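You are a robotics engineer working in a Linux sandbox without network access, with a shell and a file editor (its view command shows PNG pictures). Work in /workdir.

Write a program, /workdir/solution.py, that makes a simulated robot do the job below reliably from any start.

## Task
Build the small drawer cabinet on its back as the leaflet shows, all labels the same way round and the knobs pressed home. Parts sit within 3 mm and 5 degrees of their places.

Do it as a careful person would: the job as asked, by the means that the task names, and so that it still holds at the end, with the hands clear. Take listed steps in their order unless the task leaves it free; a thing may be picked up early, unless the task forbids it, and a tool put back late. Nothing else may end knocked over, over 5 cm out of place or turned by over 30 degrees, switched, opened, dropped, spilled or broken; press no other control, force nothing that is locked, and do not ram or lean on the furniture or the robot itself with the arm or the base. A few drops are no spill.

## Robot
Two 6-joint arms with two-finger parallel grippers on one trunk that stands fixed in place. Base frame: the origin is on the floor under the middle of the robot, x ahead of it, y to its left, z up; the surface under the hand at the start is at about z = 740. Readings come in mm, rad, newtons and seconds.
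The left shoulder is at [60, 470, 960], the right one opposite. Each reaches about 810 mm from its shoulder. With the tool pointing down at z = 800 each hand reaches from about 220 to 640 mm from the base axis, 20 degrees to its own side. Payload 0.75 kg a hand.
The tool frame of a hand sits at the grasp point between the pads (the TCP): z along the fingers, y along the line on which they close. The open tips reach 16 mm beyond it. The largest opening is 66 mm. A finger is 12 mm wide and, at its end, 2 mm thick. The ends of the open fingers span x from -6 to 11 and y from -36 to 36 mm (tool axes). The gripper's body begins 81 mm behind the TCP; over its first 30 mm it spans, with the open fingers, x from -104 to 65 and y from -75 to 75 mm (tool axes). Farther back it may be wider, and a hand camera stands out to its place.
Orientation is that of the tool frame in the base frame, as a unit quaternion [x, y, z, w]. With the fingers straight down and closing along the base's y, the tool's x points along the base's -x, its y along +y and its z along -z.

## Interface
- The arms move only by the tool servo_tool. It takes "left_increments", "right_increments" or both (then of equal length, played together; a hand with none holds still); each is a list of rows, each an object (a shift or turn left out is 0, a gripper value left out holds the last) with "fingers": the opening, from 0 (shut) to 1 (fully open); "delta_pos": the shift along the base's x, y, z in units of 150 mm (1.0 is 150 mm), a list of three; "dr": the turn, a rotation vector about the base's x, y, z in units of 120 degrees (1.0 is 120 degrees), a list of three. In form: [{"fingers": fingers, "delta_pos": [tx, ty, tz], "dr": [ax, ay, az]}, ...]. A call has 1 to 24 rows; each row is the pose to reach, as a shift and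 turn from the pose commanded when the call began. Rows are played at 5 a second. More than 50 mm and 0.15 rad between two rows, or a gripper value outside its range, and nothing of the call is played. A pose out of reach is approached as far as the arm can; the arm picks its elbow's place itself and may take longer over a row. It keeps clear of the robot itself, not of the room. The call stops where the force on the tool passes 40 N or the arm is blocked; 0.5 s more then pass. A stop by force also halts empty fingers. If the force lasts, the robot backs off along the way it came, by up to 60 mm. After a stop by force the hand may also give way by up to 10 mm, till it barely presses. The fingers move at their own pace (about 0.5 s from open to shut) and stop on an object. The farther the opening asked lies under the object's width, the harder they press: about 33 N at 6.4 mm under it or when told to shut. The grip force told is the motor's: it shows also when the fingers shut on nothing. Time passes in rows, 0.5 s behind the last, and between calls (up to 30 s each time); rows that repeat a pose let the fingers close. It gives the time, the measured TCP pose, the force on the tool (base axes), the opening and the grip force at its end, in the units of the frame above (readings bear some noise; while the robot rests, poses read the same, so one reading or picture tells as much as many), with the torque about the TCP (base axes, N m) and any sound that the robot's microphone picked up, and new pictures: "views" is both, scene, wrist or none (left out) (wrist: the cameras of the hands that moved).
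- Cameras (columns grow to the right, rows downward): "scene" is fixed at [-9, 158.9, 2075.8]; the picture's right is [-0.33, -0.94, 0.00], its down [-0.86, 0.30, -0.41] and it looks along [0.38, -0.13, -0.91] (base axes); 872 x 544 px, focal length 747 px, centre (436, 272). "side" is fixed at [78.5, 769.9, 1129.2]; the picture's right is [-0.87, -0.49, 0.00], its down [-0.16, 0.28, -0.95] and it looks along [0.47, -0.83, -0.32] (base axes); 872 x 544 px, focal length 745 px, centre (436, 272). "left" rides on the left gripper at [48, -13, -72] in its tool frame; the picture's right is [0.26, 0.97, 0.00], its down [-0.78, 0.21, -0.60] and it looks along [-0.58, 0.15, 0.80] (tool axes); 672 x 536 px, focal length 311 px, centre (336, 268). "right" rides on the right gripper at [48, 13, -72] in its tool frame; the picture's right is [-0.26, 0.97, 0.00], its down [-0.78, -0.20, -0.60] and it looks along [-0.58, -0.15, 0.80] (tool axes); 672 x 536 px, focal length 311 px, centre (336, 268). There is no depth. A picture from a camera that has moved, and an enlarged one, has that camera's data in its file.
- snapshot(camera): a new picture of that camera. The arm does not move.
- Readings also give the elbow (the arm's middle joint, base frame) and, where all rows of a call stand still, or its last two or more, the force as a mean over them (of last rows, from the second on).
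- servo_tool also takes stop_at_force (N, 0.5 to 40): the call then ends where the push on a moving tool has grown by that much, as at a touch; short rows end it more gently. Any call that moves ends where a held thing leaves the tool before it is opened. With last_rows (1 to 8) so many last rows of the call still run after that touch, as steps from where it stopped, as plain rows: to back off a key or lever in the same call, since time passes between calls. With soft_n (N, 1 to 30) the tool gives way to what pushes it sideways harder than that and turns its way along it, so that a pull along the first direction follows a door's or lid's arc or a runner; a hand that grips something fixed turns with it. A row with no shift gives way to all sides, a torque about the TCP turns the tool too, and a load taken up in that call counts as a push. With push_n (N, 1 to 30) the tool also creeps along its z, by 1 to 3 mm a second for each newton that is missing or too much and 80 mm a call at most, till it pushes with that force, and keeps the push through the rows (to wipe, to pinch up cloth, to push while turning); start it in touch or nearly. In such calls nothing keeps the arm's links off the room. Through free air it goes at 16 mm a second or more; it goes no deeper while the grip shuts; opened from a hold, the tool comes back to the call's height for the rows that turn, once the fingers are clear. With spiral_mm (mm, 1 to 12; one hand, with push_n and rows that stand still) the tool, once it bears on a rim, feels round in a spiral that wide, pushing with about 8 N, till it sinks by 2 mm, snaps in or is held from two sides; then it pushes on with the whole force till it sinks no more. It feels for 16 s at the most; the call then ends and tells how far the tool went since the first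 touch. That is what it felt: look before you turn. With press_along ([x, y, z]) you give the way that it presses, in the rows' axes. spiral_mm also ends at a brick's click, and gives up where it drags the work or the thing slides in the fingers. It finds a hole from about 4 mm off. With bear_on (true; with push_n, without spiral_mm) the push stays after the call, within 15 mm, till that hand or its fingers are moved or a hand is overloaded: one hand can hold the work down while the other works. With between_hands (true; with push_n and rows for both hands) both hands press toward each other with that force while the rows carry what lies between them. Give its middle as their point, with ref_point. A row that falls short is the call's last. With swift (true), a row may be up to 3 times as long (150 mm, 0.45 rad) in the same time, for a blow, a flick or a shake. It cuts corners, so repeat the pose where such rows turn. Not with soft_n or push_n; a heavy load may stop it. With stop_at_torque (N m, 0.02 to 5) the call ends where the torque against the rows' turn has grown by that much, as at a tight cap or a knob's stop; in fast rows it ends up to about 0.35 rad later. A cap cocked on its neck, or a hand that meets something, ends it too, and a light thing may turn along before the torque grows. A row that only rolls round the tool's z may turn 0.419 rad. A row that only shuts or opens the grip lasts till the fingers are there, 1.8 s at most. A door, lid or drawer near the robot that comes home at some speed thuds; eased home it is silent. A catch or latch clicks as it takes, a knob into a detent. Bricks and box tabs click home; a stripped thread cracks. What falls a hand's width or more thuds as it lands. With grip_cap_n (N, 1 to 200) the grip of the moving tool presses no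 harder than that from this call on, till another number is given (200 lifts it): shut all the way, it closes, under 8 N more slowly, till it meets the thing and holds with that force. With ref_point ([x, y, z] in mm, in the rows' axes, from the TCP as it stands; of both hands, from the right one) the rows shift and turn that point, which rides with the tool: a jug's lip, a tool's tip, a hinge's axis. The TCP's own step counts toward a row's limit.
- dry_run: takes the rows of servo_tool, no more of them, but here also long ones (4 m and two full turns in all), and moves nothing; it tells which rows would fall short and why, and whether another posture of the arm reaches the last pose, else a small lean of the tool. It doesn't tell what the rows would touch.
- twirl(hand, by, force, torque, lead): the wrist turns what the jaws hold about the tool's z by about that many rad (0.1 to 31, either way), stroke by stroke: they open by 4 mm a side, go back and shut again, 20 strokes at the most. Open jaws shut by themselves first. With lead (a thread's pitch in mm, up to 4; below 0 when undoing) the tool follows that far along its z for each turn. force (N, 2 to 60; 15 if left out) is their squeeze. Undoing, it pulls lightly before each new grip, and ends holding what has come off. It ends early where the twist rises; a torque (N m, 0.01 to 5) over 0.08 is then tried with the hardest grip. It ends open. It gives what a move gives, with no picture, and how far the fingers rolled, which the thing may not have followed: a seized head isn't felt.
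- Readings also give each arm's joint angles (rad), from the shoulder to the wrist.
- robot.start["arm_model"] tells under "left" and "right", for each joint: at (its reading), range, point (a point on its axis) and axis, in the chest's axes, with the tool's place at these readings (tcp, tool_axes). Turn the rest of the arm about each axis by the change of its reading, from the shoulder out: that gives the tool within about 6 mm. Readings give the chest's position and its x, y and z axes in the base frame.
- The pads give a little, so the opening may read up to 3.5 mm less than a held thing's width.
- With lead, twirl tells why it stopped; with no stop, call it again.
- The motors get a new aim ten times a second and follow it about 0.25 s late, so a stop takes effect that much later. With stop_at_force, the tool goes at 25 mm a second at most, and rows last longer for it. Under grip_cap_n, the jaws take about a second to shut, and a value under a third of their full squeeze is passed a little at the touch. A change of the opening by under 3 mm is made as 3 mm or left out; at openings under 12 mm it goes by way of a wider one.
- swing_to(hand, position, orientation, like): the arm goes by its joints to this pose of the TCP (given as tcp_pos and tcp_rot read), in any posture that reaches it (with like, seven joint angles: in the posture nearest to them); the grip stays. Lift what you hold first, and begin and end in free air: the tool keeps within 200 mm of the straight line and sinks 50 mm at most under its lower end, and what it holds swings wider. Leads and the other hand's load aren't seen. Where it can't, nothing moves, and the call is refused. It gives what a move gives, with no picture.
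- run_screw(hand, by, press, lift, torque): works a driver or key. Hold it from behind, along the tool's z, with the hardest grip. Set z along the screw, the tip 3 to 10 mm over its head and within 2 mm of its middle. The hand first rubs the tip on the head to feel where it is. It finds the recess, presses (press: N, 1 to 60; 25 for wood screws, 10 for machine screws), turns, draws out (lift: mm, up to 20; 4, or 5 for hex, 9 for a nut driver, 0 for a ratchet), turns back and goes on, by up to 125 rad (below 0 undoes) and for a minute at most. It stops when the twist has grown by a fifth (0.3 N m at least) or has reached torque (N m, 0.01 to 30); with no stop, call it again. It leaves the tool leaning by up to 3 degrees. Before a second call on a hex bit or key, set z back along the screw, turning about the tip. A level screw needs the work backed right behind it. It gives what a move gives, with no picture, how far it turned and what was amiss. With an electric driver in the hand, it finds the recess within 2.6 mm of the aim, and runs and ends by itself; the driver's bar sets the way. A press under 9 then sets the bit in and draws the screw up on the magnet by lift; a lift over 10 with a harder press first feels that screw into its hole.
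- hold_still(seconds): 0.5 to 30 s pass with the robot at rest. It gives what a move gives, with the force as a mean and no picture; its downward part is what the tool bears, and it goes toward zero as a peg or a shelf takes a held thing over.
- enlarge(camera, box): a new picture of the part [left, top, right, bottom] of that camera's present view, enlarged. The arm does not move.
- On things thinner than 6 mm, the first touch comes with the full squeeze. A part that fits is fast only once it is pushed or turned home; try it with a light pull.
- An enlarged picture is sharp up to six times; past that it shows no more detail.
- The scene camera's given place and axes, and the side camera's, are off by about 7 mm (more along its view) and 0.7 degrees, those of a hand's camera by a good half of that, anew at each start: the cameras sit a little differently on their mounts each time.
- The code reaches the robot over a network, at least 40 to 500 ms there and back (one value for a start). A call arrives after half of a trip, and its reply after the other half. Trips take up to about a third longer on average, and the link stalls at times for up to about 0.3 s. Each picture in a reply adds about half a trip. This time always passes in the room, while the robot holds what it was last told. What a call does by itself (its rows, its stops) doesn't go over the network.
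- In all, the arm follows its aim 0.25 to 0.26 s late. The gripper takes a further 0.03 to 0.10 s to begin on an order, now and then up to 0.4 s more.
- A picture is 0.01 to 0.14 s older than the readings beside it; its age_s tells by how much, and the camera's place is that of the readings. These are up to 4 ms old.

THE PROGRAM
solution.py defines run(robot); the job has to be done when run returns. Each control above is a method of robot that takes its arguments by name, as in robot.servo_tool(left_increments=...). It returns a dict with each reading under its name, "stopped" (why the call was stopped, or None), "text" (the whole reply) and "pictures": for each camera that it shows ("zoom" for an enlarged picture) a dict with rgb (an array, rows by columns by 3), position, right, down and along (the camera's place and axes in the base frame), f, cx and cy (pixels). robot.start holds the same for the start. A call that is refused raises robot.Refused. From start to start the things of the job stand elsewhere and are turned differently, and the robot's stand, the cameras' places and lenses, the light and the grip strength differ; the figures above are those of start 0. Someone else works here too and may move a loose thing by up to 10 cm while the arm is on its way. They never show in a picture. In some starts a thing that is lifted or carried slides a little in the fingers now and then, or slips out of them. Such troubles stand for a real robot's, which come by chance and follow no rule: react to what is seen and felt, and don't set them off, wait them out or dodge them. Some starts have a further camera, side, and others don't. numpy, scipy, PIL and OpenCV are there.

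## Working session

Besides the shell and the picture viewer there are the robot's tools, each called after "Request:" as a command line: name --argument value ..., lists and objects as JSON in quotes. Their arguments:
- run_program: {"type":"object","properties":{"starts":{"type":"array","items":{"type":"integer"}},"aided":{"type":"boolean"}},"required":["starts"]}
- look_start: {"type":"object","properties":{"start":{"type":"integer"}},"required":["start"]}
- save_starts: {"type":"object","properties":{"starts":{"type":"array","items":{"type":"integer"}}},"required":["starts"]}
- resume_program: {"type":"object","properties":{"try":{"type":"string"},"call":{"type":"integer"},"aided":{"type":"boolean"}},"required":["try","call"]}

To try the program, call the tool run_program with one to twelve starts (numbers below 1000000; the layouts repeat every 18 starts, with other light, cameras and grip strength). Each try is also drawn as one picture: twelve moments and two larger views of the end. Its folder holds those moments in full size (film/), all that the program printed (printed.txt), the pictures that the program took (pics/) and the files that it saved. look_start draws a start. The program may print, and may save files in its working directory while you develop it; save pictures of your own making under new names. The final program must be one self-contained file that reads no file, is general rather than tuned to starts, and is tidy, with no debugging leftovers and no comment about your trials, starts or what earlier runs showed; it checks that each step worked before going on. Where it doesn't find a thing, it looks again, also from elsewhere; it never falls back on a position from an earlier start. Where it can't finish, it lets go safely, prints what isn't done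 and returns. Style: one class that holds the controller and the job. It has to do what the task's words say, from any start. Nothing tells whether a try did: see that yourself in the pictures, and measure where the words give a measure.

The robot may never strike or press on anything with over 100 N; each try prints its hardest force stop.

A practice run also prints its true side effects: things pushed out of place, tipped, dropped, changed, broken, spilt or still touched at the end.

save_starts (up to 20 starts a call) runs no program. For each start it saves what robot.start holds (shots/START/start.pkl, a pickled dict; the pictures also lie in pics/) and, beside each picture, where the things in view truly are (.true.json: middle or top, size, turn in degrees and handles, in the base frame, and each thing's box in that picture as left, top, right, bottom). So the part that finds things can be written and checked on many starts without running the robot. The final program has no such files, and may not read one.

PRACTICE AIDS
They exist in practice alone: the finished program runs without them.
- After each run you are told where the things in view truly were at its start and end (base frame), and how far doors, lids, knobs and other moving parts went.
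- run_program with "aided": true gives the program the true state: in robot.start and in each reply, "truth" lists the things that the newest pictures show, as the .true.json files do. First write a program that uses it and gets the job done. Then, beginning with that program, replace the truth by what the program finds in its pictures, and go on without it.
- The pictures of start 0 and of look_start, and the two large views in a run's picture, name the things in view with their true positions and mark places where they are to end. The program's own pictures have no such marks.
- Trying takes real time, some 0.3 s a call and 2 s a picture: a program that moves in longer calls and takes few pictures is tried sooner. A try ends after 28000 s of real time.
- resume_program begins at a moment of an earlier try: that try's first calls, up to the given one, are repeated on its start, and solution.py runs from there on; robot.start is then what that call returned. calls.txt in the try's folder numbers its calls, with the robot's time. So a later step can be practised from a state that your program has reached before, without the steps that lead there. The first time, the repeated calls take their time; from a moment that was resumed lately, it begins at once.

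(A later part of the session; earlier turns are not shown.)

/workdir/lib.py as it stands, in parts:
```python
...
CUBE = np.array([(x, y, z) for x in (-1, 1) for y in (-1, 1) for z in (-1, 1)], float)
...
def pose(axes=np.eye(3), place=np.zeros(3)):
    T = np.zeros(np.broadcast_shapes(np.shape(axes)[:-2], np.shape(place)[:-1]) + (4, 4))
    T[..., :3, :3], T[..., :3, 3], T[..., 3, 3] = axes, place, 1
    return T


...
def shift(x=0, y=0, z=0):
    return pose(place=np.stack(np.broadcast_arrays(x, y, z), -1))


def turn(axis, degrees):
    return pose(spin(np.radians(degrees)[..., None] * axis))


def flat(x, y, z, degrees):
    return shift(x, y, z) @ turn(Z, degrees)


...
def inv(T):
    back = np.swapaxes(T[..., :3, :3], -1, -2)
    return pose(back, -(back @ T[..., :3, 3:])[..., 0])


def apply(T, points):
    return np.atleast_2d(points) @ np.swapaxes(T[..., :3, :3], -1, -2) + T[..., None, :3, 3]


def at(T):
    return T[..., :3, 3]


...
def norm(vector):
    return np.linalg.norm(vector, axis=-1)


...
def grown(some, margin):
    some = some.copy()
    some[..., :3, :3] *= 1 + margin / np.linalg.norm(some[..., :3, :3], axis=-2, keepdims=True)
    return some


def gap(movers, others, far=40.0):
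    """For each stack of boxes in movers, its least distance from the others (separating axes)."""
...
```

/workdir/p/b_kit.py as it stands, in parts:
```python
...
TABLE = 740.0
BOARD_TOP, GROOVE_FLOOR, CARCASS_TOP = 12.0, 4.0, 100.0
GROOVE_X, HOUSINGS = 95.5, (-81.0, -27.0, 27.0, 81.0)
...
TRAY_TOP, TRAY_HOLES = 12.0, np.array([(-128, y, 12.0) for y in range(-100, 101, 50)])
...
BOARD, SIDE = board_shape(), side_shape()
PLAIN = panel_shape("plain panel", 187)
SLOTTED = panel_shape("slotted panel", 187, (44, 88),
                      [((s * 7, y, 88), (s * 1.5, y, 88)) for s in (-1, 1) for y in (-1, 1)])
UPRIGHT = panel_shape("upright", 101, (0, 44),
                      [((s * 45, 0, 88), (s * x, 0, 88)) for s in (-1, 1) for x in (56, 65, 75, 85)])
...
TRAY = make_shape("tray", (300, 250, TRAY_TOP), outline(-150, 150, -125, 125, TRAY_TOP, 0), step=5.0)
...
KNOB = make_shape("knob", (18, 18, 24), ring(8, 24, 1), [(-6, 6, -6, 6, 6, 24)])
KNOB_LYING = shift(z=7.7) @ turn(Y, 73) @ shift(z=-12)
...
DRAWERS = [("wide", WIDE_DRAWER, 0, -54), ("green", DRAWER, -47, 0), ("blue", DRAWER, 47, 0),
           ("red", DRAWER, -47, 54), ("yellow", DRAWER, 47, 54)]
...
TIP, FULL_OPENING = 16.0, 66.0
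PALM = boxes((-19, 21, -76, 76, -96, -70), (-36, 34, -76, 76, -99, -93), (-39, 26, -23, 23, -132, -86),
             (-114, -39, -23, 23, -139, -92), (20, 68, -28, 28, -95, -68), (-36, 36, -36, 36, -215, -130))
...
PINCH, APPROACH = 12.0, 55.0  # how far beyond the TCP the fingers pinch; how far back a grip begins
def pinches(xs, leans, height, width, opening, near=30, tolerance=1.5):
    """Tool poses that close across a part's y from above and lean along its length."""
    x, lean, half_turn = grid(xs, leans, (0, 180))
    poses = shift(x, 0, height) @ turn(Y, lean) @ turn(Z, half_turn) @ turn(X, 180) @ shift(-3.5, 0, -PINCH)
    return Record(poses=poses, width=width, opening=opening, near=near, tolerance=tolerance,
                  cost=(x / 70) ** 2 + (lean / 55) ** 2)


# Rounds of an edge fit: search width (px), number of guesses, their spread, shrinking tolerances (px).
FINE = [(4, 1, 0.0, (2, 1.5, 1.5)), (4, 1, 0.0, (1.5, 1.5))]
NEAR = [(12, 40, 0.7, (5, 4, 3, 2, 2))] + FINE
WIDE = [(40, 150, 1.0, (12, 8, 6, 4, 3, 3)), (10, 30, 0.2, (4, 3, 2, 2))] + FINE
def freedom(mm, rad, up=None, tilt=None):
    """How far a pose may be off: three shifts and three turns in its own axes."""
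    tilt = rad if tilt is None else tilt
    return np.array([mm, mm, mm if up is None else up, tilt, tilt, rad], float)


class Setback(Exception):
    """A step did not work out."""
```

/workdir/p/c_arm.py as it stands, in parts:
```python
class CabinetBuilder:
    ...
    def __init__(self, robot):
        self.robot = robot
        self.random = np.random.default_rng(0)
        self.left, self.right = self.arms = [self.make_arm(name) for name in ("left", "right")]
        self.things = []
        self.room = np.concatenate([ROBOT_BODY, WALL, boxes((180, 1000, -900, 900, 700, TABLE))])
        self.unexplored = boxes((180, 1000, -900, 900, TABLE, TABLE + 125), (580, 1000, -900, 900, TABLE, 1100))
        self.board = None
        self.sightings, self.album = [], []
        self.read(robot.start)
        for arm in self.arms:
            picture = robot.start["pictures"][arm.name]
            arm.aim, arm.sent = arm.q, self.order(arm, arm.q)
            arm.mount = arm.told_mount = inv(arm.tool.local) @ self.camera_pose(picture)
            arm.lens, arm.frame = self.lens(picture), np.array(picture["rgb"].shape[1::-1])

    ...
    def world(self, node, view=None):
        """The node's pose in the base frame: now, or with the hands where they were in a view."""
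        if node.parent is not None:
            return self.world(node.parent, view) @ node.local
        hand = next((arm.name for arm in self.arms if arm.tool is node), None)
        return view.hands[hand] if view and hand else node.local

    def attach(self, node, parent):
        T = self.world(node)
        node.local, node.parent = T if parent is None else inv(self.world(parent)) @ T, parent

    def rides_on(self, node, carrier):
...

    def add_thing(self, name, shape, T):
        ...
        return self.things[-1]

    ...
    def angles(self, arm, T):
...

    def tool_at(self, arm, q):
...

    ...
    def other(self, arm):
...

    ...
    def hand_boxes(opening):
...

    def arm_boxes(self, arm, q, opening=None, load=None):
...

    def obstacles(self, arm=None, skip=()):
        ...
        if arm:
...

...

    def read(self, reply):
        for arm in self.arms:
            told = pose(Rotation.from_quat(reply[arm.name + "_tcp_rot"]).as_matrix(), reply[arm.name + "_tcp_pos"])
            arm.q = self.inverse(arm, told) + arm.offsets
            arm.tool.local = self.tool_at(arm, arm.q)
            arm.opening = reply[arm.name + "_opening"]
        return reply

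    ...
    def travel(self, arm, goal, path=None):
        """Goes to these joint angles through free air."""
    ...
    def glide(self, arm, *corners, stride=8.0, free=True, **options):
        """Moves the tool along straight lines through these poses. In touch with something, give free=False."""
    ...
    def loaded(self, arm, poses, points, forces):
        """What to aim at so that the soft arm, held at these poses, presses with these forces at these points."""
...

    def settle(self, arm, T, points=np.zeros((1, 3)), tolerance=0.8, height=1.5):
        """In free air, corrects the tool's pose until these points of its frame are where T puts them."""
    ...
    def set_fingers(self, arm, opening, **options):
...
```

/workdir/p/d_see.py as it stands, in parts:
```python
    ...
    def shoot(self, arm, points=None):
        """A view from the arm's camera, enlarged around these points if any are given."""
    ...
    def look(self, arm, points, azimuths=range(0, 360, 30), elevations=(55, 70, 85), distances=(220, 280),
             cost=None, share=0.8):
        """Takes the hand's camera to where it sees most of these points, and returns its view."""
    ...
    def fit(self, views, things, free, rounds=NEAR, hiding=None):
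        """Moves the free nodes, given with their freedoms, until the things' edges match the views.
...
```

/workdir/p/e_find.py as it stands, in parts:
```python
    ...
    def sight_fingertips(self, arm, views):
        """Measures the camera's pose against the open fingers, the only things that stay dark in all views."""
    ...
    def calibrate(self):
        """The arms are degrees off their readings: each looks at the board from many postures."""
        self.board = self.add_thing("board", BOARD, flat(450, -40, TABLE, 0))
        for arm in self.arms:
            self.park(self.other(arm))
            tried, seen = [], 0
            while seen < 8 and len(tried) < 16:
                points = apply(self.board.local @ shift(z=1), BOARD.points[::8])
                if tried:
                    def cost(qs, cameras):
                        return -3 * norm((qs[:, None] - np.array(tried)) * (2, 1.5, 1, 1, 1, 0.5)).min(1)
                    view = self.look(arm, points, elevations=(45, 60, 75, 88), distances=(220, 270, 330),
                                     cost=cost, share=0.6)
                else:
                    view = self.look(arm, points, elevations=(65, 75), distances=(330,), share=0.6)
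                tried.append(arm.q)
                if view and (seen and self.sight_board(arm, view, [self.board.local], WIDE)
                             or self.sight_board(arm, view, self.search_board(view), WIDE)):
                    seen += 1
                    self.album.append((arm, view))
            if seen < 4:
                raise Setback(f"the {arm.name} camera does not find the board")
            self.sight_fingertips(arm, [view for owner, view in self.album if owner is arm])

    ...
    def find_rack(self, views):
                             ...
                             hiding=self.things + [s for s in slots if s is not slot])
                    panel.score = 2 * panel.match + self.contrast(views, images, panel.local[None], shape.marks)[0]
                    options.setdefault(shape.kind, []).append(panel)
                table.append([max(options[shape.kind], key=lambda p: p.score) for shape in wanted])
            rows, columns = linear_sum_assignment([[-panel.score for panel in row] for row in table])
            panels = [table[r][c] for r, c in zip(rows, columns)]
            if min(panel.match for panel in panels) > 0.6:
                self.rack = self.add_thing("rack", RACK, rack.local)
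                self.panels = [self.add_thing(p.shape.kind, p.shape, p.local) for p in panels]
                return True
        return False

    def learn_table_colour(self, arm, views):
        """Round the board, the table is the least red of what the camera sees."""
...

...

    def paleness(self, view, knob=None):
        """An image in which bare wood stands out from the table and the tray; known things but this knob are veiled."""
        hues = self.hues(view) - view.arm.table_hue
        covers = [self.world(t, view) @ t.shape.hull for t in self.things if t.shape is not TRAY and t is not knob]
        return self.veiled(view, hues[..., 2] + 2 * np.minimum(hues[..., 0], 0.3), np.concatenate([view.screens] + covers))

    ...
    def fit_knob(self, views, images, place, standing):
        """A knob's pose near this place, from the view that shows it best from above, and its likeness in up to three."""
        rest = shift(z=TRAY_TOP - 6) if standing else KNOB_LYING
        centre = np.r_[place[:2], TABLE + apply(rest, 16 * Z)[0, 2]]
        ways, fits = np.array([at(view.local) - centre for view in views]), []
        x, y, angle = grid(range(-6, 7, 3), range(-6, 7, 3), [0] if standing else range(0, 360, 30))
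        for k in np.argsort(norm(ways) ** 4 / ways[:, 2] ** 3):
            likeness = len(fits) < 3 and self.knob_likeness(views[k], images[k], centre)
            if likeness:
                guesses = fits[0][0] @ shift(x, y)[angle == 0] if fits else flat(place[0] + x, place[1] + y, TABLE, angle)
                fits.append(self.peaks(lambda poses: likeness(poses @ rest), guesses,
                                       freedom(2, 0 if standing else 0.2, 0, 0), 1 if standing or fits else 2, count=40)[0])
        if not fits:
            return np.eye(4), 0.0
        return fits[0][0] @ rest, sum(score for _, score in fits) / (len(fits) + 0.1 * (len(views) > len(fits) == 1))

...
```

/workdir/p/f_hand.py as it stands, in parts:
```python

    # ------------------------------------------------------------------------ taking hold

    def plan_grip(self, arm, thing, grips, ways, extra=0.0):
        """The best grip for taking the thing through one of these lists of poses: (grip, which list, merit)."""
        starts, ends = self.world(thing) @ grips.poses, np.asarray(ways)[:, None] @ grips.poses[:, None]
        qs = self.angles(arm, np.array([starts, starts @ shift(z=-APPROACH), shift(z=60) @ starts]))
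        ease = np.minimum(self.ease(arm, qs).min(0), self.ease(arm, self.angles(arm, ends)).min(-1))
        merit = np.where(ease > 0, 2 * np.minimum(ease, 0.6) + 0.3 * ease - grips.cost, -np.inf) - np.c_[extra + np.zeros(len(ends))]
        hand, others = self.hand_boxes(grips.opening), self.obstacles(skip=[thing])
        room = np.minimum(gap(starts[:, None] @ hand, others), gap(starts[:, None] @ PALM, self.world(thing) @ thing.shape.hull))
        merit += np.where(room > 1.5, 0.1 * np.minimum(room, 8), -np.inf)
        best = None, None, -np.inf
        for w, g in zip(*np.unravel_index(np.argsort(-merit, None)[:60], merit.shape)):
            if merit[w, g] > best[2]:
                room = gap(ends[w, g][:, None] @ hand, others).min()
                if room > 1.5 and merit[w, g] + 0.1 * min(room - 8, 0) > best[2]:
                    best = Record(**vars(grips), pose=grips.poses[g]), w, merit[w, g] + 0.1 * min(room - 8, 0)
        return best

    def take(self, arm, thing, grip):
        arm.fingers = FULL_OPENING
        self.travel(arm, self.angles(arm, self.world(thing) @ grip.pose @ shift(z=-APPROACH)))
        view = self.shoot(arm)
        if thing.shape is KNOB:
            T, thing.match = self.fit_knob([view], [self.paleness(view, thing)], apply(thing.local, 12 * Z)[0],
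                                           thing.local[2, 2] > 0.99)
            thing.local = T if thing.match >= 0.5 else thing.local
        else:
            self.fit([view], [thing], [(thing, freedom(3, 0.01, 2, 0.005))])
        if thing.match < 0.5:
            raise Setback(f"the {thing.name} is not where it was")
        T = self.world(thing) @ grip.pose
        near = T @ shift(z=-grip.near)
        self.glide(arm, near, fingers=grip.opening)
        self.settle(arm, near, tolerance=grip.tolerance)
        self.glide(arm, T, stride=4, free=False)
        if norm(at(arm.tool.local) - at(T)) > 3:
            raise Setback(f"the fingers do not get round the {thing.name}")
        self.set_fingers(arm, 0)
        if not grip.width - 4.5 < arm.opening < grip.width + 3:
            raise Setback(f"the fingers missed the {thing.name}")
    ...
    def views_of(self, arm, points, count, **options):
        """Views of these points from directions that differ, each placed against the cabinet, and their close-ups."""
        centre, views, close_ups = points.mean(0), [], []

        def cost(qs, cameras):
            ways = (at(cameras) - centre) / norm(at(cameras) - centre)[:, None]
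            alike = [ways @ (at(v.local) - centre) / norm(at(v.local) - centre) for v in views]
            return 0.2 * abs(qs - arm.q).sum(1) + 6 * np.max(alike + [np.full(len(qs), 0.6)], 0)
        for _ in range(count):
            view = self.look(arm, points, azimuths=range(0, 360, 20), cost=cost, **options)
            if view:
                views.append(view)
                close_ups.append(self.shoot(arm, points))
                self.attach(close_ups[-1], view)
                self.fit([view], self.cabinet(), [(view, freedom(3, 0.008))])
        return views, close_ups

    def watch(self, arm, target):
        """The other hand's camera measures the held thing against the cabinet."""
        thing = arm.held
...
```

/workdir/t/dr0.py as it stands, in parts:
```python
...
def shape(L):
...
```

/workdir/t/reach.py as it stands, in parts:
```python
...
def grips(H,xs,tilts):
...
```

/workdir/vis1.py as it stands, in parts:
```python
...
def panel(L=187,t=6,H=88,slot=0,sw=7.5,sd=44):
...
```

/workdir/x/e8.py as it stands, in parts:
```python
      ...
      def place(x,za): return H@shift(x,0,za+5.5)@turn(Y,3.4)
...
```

View /workdir/v/a.png

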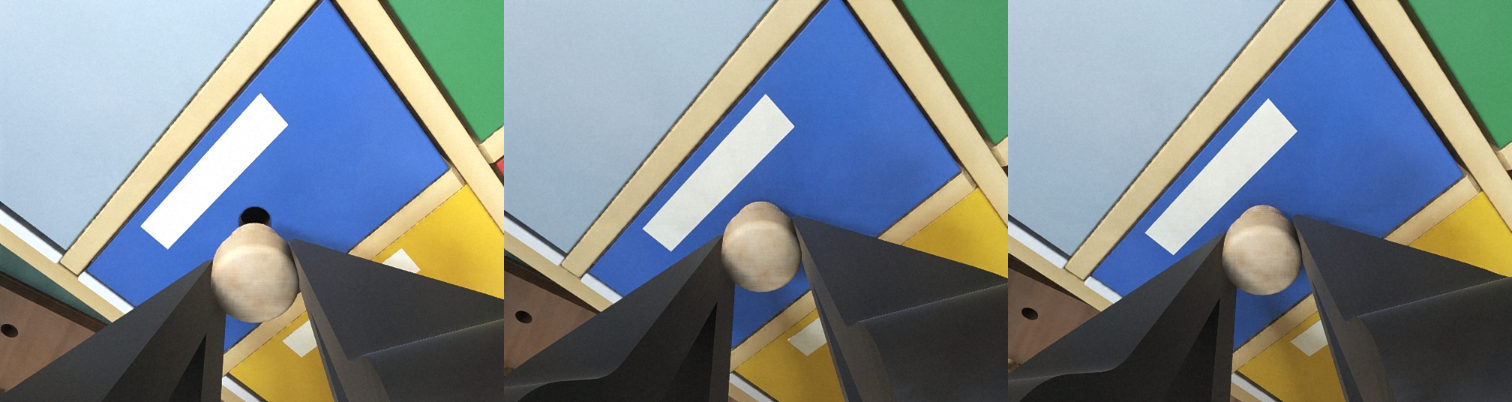

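```bash
cd /workdir
python - <<'E'
s=open('p/b_kit.py').read()
# knob + grips + places
s=s.replace('''# Rounds of an edge fit''','''def reframed(grips, *frames):
    """The same grips in each of these frames."""
    poses = np.reshape(frames, (-1, 1, 4, 4)) @ grips.poses
    return Record(**{**vars(grips), "poses": poses.reshape(-1, 4, 4), "cost": np.tile(grips.cost, len(poses))})


BOARD_GRIPS = reframed(pinches(range(-70, 71, 10), (-25, -15, 0, 15, 25), BOARD_TOP - 0.5, 10.7, 17.5, 12, 0.7),
                       flat(-105.2, 0, 0, 90), flat(105.2, 0, 0, 90))
STANDING_KNOB_GRIPS = reframed(pinches([0], (-30, -15, 0, 15, 30), 19, 18, 32, tolerance=0.7),
                               turn(Z, np.arange(0, 180, 30)))
LYING_KNOB_GRIPS = pinches([0], (-25, -32, -40), 19.5, 18, 34, tolerance=0.7)
KNOB_CARRYING_GRIPS = pinches([0], (-50, -73, -95), 19, 18, 30, tolerance=0.7)


# ---------------------------------------------------------------------------- the leaflet's steps
# The fits are tighter than the arms are exact. So a part goes in with one bottom corner first, is pressed
# lightly against the walls at that corner, and only then is set straight.

def leaning(shape, signs, steps, waist=0.0):
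    """Poses of a part, counted from its place, that lead with the bottom corner of these signs.

    A step holds how far the part dips toward that corner lengthwise and crosswise (degrees), the corner's
    shift outward, lengthwise and crosswise, and upward (mm), and its push outward and downward (N).
    The crosswise dip turns about the height of the waist.
    """
    (sx, sy), (pitch, roll, x, y, z) = signs, np.transpose(steps)[:5]
    end, flank = shift(sx * shape.size[0] / 2), shift(0, sy * shape.size[1] / 2, waist)
    return shift(sx * x, sy * y, z) @ flank @ turn(X, -sy * roll) @ inv(flank) @ end @ turn(Y, sx * pitch) @ inv(end)


def askew(signs, steps):
    """Poses of a panel, counted from its place, from the crosswise shifts of both ends, and lengthwise and up."""
    (sx, sy), (a, b, x, z) = signs, np.transpose(steps)
    return flat(sx * x, sy * (a + b) / 2, z, sx * sy * np.degrees(np.arcsin((a - b) / PLAIN.size[0])))


def corner_place(name, shape, grips, homes, steps, waist=0.0, signs=((1, 1), (1, -1), (-1, 1), (-1, -1)), costs=0.0):
    ways = [Record(home=home, signs=s, poses=home @ leaning(shape, s, steps, waist)) for home in homes for s in signs]
    return Record(name=name, shape=shape, grips=grips, ways=ways, costs=costs, steps=np.array(steps), waist=waist)


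def side_place(sign):
    steps = [(4, 14, -5, -4, 20, 0, 0, 0), (4, 14, -5, -4, 4, 0, 0, 0), (4, 14, 0, 0, 3, 0.6, 0.6, 0.3),
             (4, 0, 0, 0, 0, 0.7, 0.4, 0.3), (0, 0, 0, 0, -1, 0.5, 0, 0.7), (0, 0, 0, 0, -1, 0, 0, 1.2)]
    return corner_place("side", SIDE, pinches(range(-40, 41, 10), range(-40, 41, 5), 82, 9, 24),
                        [flat(sign * GROOVE_X, 0, GROOVE_FLOOR, sign * 90)], steps)


def panel_place(shape, y):
    """A panel goes down askew between the sides, then swings straight so that its ends latch into the housings."""
    ahead = 3 if abs(y) > 50 else 20
    steps = [(ahead, ahead - 64, 0, 100), (ahead, ahead - 64, 0, 74), (3, -42, 3, 74), (-1, -42, 3, 74), (0, -8, 0, 74),
             (0, 5, 0, 74), (0, -5, 0, 74), (5, 0, 0, 74), (-5, 0, 0, 74), (0, 0, 0, 74), (0, 0, 0, -1.5)]
    homes = [(flat(0, y, BOARD_TOP, angle), np.sign(y) * sign) for angle, sign in ((0, 1), (180, -1))]
    ways = [Record(home=home, poses=home @ askew((end, sign), steps)) for home, sign in homes for end in (1, -1)]
    xs = [x for x in range(-40, 41, 10) if shape is PLAIN or abs(x) > 15]
    return Record(name=shape.kind, shape=shape, grips=pinches(xs, range(-40, 41, 5), 74, 6, 22), ways=ways, costs=0.0)


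def upright_place():
    steps = [(10, 10, -5, -3, 100, 0, 0, 0), (10, 10, -5, -3, 84, 0, 0, 0), (10, 10, -0.2, -3, 84, 0.7, 0, 0),
             (8, 10, -1.2, -3, 76, 0.5, 0, 1), (4, 10, -0.5, -3, 74, 0.3, 0, 1), (0, 10, 0, -3, 66, 0, 0, 0),
             (0, 10, 0, -3, 50, 0, 0, 0), (0, 10, 0, -3, 43.4, 0, 0, 0), (0, 10, 0, 0, 42.5, 0, 0.8, 1),
             (0, 5, 0, 0, 41, 0, 0.8, 1), (0, 0, 0, 0, 36, 0, 0.3, 1), (0, 0, 0, 0, -1, 0, 0, 0.5)]
    return corner_place("upright", UPRIGHT, pinches(range(-35, 36, 5), range(-40, 41, 5), 74, 6, 22),
                        [flat(0, HOUSINGS[2], BOARD_TOP, angle) for angle in (90, -90)], steps, 44.0)


def drawer_place(colour, shape, x, y):
    """The fingers stay above the carcass: the drawer sinks the last centimetre by itself."""
    dip = np.degrees(np.arcsin(12 / shape.size[0]))
    steps = [(dip, 14, -5, -4, 100, 0, 0, 0), (dip, 14, -5, -4, 82, 0, 0, 0), (dip, 14, 0, -4, 82, 0.7, 0, 0),
             (0, 14, 0, -4, 82, 0.7, 0, 0), (0, 14, 0, 0, 82, 0.2, 0.7, 0), (0, 0, 0, 0, 81, 0, 0.7, 0.3),
             (0, 0, 0, 0, 70, 0, 0.3, 0.5), (0, 0, 0, 0, 11.5, 0, 0.5, 0)]
    return corner_place(colour + " drawer", shape, pinches(range(-20, 21, 10), range(-35, 36, 5), 85, 47, 62),
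                        [shift(x, y, BOARD_TOP)], steps, signs=((1, -1), (-1, -1)), costs=(0.5 * (x > 0), 0.5 * (x < 0)))


def knob_place(colour, x, y):
    homes = flat(x, y, BOARD_TOP + 82, np.arange(0, 360, 30))
    return Record(name="knob", shape=KNOB, grips=STANDING_KNOB_GRIPS, drawer=colour + " drawer", costs=0.0,
                  ways=[Record(home=home, poses=home @ shift(z=np.array([22, 0]))) for home in homes])


CARCASS = ([side_place(1), side_place(-1)] + [panel_place(PLAIN, HOUSINGS[k]) for k in (0, 1, 3)]
           + [panel_place(SLOTTED, HOUSINGS[2]), upright_place()])
CELLS = [drawer_place(*row) for row in DRAWERS]
HOLES = [knob_place(colour, x, y) for colour, _, x, y in DRAWERS]

# Rounds of an edge fit''')
open('p/b_kit.py','w').write(s)

s=open('p/c_arm.py').read()
s=s.replace('''    def read(self, reply):
''','''    def read(self, reply):
        self.snapped |= "snap" in reply["text"]
''').replace('''        self.board = None
''','''        self.board = self.rack = self.tray = self.table_edge = None
        self.snapped = False
''')
open('p/c_arm.py','w').write(s)

open('p/f_hand.py','w').write('''
    # ------------------------------------------------------------------------ taking hold

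    def plan_grip(self, arm, thing, grips, ways, costs=0.0):
        """The best grip for taking the thing through one of these lists of poses, or None."""
        starts, hand, others = self.world(thing) @ grips.poses, self.hand_boxes(grips.opening), self.obstacles(skip=[thing])
        lifted = shift(z=0 if thing is self.board else 40) @ starts
        ease = self.ease(arm, self.angles(arm, np.array([starts, starts @ shift(z=-APPROACH), lifted]))).min(0)
        room = gap(starts[:, None] @ (PALM if thing is self.board else hand), self.world(thing) @ thing.shape.solid)
        for back in 0, 15, 30:
            room = np.minimum(room, gap((starts @ shift(z=-back))[:, None] @ hand, others))
        usable = np.nonzero((ease > 0) & (room > 1.5))[0]
        if not len(usable) or not len(ways):
            return None
        ends = np.asarray(ways)[:, None] @ grips.poses[usable, None]
        ease = np.minimum(ease[usable], self.ease(arm, self.angles(arm, ends)).min(-1))
        merit = (np.where(ease > 0, 2 * np.minimum(ease, 0.6) + 0.3 * ease, -np.inf) - np.reshape(costs, (-1, 1))
                 + 0.1 * np.minimum(room[usable], 8) - grips.cost[usable])
        best = Record(merit=-np.inf)
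        for batch in np.array_split(np.argsort(-merit, None), merit.size // 40 + 1)[:150]:
            w, g = np.unravel_index(batch, merit.shape)
            if merit[w[0], g[0]] <= best.merit:
                break
            room = gap(ends[w, g].reshape(-1, 1, 4, 4) @ hand, others, 8.0).reshape(len(w), -1).min(1)
            values = np.where(room > 1.5, merit[w, g] + 0.1 * (room - 8), -np.inf)
            k = values.argmax()
            if values[k] > best.merit:
                best = Record(**vars(grips), arm=arm, thing=thing, pose=grips.poses[usable[g[k]]], way=w[k], merit=values[k])
        return best if best.merit > -np.inf else None

    @staticmethod
    def best_of(plans):
        return max((plan for plan in plans if plan), key=lambda plan: plan.merit, default=None)

    def refit(self, view, thing):
        """Corrects a loose thing's pose from a near view. Tells whether it is there."""
        before = thing.local
        if thing.shape is KNOB:
            thing.local, thing.match = self.fit_knob([view], [self.paleness(view, thing)], apply(before, 12 * Z)[0],
                                                     before[2, 2] > 0.99)
        else:
            for rounds, mm in (NEAR, 3), (WIDE, 6):
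                thing.local = before
                self.fit([view], [thing], [(thing, freedom(mm, mm / 300, 2, 0.005))], rounds)
                if thing.match >= 0.75:
                    break
        if thing.match < 0.6:
            thing.local = before
        return thing.match >= 0.6

    def take(self, grip):
        arm, thing = grip.arm, grip.thing
        arm.fingers = FULL_OPENING
        self.travel(arm, self.angles(arm, self.world(thing) @ grip.pose @ shift(z=-APPROACH)))
        if not self.refit(self.shoot(arm), thing):
            raise Setback(f"the {thing.name} is not where it was")
        T = self.world(thing) @ grip.pose
        near = T @ shift(z=-grip.near)
        self.glide(arm, near, fingers=grip.opening)
        self.settle(arm, near, tolerance=grip.tolerance)
        self.glide(arm, T, stride=4, free=False)
        if norm(at(arm.tool.local) - at(T)) > 4:
            raise Setback(f"the fingers do not get round the {thing.name}")
        held = inv(arm.tool.local) @ self.world(thing)
        self.set_fingers(arm, 0)
        if not grip.width - 4.5 < arm.opening < grip.width + 3:
            raise Setback(f"the fingers missed the {thing.name}")
        arm.held, arm.width, thing.parent, thing.local = thing, grip.width, arm.tool, inv(grip.pose)
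        thing.local[[0, 2], 3] = held[[0, 2], 3]

    def carry(self, arm, *poses, **options):
        """Moves the held thing along straight lines through these poses."""
        return self.glide(arm, *(T @ inv(arm.held.local) for T in poses), **options)

    def lift(self, arm, height, **options):
        """Goes straight up by this much, or as far as the arm reaches."""
        poses = shift(z=np.linspace(0, height, 9)) @ arm.tool.local
        reached = np.cumprod(self.ease(arm, self.angles(arm, poses)) > -0.1).sum()
        self.glide(arm, poses[max(reached - 1, 0)], **options)

    def let_go(self, arm, parent=None):
        self.attach(arm.held, parent)
        arm.held = None
        self.set_fingers(arm, arm.width + (6 if arm.width == BOARD_GRIPS.width else 14))
        self.glide(arm, arm.tool.local @ shift(z=-40))

    def bring(self, arm, T):
        """Carries the held thing through free air to this pose, arriving from above."""
        goals = self.angles(arm, shift(z=np.array([15, 8, 0])) @ T @ inv(arm.held.local))
        self.travel(arm, next((q for q in goals if self.ease(arm, q) > 0), goals[-1]))
        self.carry(arm, T, stride=3)

    # ------------------------------------------------------------------------ measuring at the cabinet

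    def cabinet(self):
        return [t for t in self.things if self.rides_on(t, self.board) and t.shape is not KNOB]

    def find_cabinet(self, view):
        """Corrects the board's pose from a view, as that hand's camera has it."""
        before = self.board.local
        for rounds, mm in (NEAR, 3), (WIDE, 10):
            self.board.local = before
            self.fit([view], self.cabinet(), [(self.board, freedom(mm, mm / 300, 1, 0.002))], rounds)
            if sum(t.shown * (t.match - 0.6) for t in self.cabinet()) >= 0:
                return
        self.board.local = before
        raise Setback("the cabinet is not where it was")

    def views_of(self, arm, points, count, **options):
        """Views of these points from directions that differ, each placed against the cabinet, and their close-ups."""
        centre, views, close_ups = points.mean(0), [], []

        def cost(qs, cameras):
            ways = (at(cameras) - centre) / norm(at(cameras) - centre)[:, None]
            alike = [ways @ (at(v.local) - centre) / norm(at(v.local) - centre) for v in views]
            return 0.2 * abs(qs - arm.q).sum(1) + 6 * np.max(alike + [np.full(len(qs), 0.6)], 0)
        for _ in range(count):
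            view = self.look(arm, points, azimuths=range(0, 360, 20), cost=cost, **options)
            if view:
                views.append(view)
                close_ups.append(self.shoot(arm, points))
                self.attach(close_ups[-1], view)
                self.fit([view], self.cabinet(), [(view, freedom(3, 0.008))])
        return views, close_ups

    def fit_held(self, views, thing):
        """Corrects the held thing's pose in the fingers, where it may have slid."""
        before, trials = thing.local, []
        for rounds, free in (NEAR, freedom(2, 0.012)), (WIDE, np.array([6, 1, 6, 0.015, 0.08, 0.015])):
            thing.local = before
            self.fit(views, [thing], [(thing, free)], rounds)
            trials.append((thing.match, thing.local))
            if thing.match > 0.85:
                break
        thing.match, thing.local = max(trials, key=lambda trial: trial[0])

    def watch(self, arm, target):
        """Measures the held part against the cabinet; for a thin part the other hand's camera helps."""
        thing, view = arm.held, self.shoot(arm)
        self.find_cabinet(view)
        if thing.shape.kind == "drawer":
            return self.fit_held([view], thing)
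        rim = np.array([(x, y, 0) for x in np.linspace(-1, 1, 7) for y in (-1, 1)]) * (thing.shape.size / 2 + 1.5)
        points = np.concatenate([apply(self.world(thing), np.concatenate([rim, rim + Z * 40])), apply(target, rim)])
        views, close_ups = self.views_of(self.other(arm), points, 2, elevations=(20, 30, 40, 50),
                                         distances=(200, 240, 290), share=0.4)
        self.fit_held(views or [view], thing)
        self.fit(views + close_ups, [thing] + self.cabinet(),
                 [(thing, freedom(2, 0.008))] + [(v, freedom(1, 0.003)) for v in views], FINE)

    def misplacement(self, views, thing):
        """Measures a part in the cabinet, and tells how far its corners are from its place."""
        thing.local = thing.home
        self.fit(views, [thing], [(thing, freedom(3, 0.02))])
        if thing.match < 0.5:
            return np.inf
        return norm(apply(thing.local @ thing.shape.hull, CUBE[1::2]) - apply(thing.home @ thing.shape.hull, CUBE[1::2])).max()

    def inspect(self, arm, thing):
        """Tells whether a part that was let go sits in its place. In doubt it looks from two more sides."""
        arm.fingers = FULL_OPENING
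        self.lift(arm, 40)
        view = self.shoot(arm)
        self.fit([view], [t for t in self.cabinet() if t is not thing], [(view, freedom(3, 0.008))])
        if self.misplacement([view], thing) > 2.5:
            thing.local = thing.home
            top = apply(self.world(thing) @ thing.shape.hull, CUBE[1::2] * (1, 1, 1.05))
            views, close_ups = self.views_of(arm, top, 2, elevations=(35, 45, 55), distances=(200, 250), share=0.7)
            if self.misplacement(views + close_ups, thing) > 3.5:
                return False
        thing.local = thing.home if thing.shape.kind != "drawer" else thing.local
        return True

    # ------------------------------------------------------------------------ fitting parts in

    def lower_onto(self, arm, T):
        """Comes down the last bit through free air, exactly over this pose."""
        T = shift(z=-6) @ T
        self.carry(arm, T, stride=3)
        self.settle(arm, T @ inv(arm.held.local), height=3)

    def lead_in(self, arm, place, way, board):
        """Leads the held part in, corner first. Tells whether it went down all the way."""
        thing, poses = arm.held, board @ way.poses
        corner = np.r_[thing.shape.size[:2] / 2 * way.signs, place.waist]
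        forces = place.steps[:, 5:] * (*way.signs, -1) @ (board @ way.home)[:3, :3].T
        aims = self.loaded(arm, poses @ inv(thing.local), apply(poses, corner)[:, 0], forces)
        self.lower_onto(arm, poses[0])
        for T, aim in zip(poses[1:], aims[1:]):
            self.glide(arm, aim, stride=4 if norm(at(T) - at(self.world(thing))) > 30 else 2, free=False)
            if (apply(self.world(thing), corner) - apply(T, corner))[0, 2] > 6:
                return False
        return (at(self.world(thing)) - at(poses[-1]))[2] < 4.5

    def latch_in(self, arm, way, board):
        """Swings the held panel into its housings and lowers it. Tells whether it went down all the way."""
        poses = board @ way.poses
        self.lower_onto(arm, poses[0])
        for stage, stride in (poses[1:2], 3), (poses[2:5], 2), (poses[5:-1], 0.5), (poses[-1:], 4):
            self.carry(arm, *stage, stride=stride, free=False)
            if (at(self.world(arm.held)) - at(stage[-1]))[2] > 5:
                return False
        return True

    def insert(self, arm, place, way):
        """Puts the held part into its place, measuring anew for each try."""
        thing = arm.held
        for attempt in range(5):
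            self.bring(arm, self.board.local @ way.poses[0])
            self.watch(arm, self.board.local @ way.home @ shift(z=9 if thing.shape is SIDE else 89))
            board = self.board.local @ shift(*self.random.normal(size=2) * 0.4 * max(attempt - 1, 0))
            self.carry(arm, board @ way.poses[0], stride=3)
            if self.latch_in(arm, way, board) if thing.shape in (PLAIN, SLOTTED) else self.lead_in(arm, place, way, board):
                break
            self.lift(arm, (at(board @ way.poses[0]) - at(self.world(thing)))[2], stride=4, free=False)
        else:
            raise Setback(f"the {thing.name} does not go in")
        self.let_go(arm, self.board)
        thing.home = way.home
        if not self.inspect(arm, thing):
            self.attach(thing, None)
            raise Setback(f"the {thing.name} does not sit in its place")
        thing.placed = True

    def push(self, arm, point, force, T):
        """With the tool at this pose, presses down on the point with this force."""
        self.glide(arm, self.loaded(arm, T, point, -force * Z), stride=2 if force < 3 else 3, free=False)

    def press_home(self, arm, point):
        """Presses ever harder until the knob snaps in, then eases off. Tells whether it did."""
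        T, self.snapped = arm.tool.local, False
        for force in 10, 15, 19, 23, 27, 30:
            self.push(arm, point, force, T)
            if self.snapped:
                break
        self.glide(arm, T, stride=5, free=False)
        return self.snapped

    def tap(self, arm, T):
        """Sets the held knob's peg down lightly at this pose, and tells how far above it the knob stops."""
        above = shift(z=10) @ T
        self.carry(arm, shift(z=at(above)[2] - at(self.world(arm.held))[2]) @ self.world(arm.held), above, stride=2)
        self.settle(arm, above @ inv(arm.held.local), at(arm.held.local)[None], 0.4, 2.5)
        self.push(arm, at(T), 1.5, T @ inv(arm.held.local))
        return at(self.world(arm.held))[2] - at(T)[2]

    def insert_knob(self, arm, place, way):
        """Feels the height of the drawer's front, taps about until the peg sinks into the hole, and presses."""
        knob, drawer = arm.held, next(t for t in self.things if t.name == place.drawer)
        self.bring(arm, self.board.local @ way.poses[0])
        view = self.shoot(arm)
        self.find_cabinet(view)
        close_up = self.shoot(arm, apply(self.world(drawer), CUBE * (30, 30, 10) + 92 * Z))
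        self.fit([view, close_up], [drawer], [(drawer, freedom(1.5, 0.005, 0.5, 0.002))], FINE)
        hole = pose((self.board.local @ way.home)[:3, :3], apply(self.world(drawer), 82 * Z)[0])
        front = self.tap(arm, pose(place=10 * self.board.local[:3, 0]) @ hole)
        for k in range(24):
            aside = pose(place=0.62 * k ** 0.5 * apply(turn(Z, 137.5 * k), X)[0])
            if self.tap(arm, shift(z=front - 6) @ aside @ hole) < 4.4:
                break
        else:
            raise Setback(f"the knob does not find the hole of the {drawer.name}")
        home = self.press_home(arm, at(hole))
        self.let_go(arm, drawer)
        knob.local, knob.placed = shift(z=82), True
        if not home:
            raise Setback(f"the knob of the {drawer.name} does not snap in")
''')

s=open('p/e_find.py').read()
s=s.replace("                    self.album.append((arm, view))\n","                    self.album.append(view)\n").replace("[view for owner, view in self.album if owner is arm]","[view for view in self.album if view.arm is arm]")
s=s.replace('''            self.sight_fingertips(arm, [view for view in self.album if view.arm is arm])
''','''            self.sight_fingertips(arm, [view for view in self.album if view.arm is arm])
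        for view in self.album:
            q = view.told + view.arm.offsets
            view.local = self.tool_at(view.arm, q) @ view.arm.mount
            view.screens[:len(view.screens) // 2] = grown(np.delete(self.arm_boxes(view.arm, q, FULL_OPENING), -4, 0), 1.0)
        for arm in self.arms:
            self.learn_table_colour(arm, [view for view in self.album if view.arm is arm])
''')
s=s.replace("self.panels = [self.add_thing(p.shape.kind, p.shape, p.local) for p in panels]","for panel in panels:\n                    self.add_thing(panel.shape.kind, panel.shape, panel.local)")
s=s.replace("        return views\n\n\n    def find_rack","        return views\n\n    def find_rack")
s=s.replace('''        rest = shift(z=TRAY_TOP - 6) if standing else KNOB_LYING
''','''        rest = shift(z=TRAY_TOP - 6) if standing else shift(z=self.floor(place[None])[0] - TABLE) @ KNOB_LYING
''')
s=s.replace('''    def paleness(self''','''    def floor(self, places):
        """The height of what a thing would rest on at these places."""
        on_tray = (abs(apply(inv(self.tray.local), places)[:, :2]) < TRAY.size[:2] / 2).all(1)
        return TABLE + TRAY_TOP * on_tray

    def paleness(self''')
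open('p/e_find.py','w').write(s)
E
grep -n "screens" p/d_see.py | head -20; sed -n 1,5p p/c_arm.py >/dev/null
```

```text
40:                         screens=grown(np.concatenate(arms), 1.0))
63:                screens = np.concatenate(solid + [np.delete(self.arm_boxes(arm, qs[k]), -4, 0)])
64:                seen = (framed[k] & ~hidden(at(cameras[k]), points, screens)).mean()
76:    def edge_samples(self, view, thing, screens, width):
82:        keep = keep[~hidden(at(camera), points[keep], screens)]
126:                screens = np.concatenate([self.world(t, view) @ t.shape.solid for t in everything] + [view.screens])
127:                found += [s for s in (self.edge_samples(view, t, screens, width) for t in things) if s]
157:    def veiled(self, view, image, screens):
163:        mask = hidden(at(camera), far, screens).reshape(-(-height // 4), -1).repeat(4, 0).repeat(4, 1)
169:        return self.veiled(view, 2.5 * np.log(red + 10), view.screens)
185:            images.append(self.veiled(view, image, np.concatenate([view.screens] + covers)))
```

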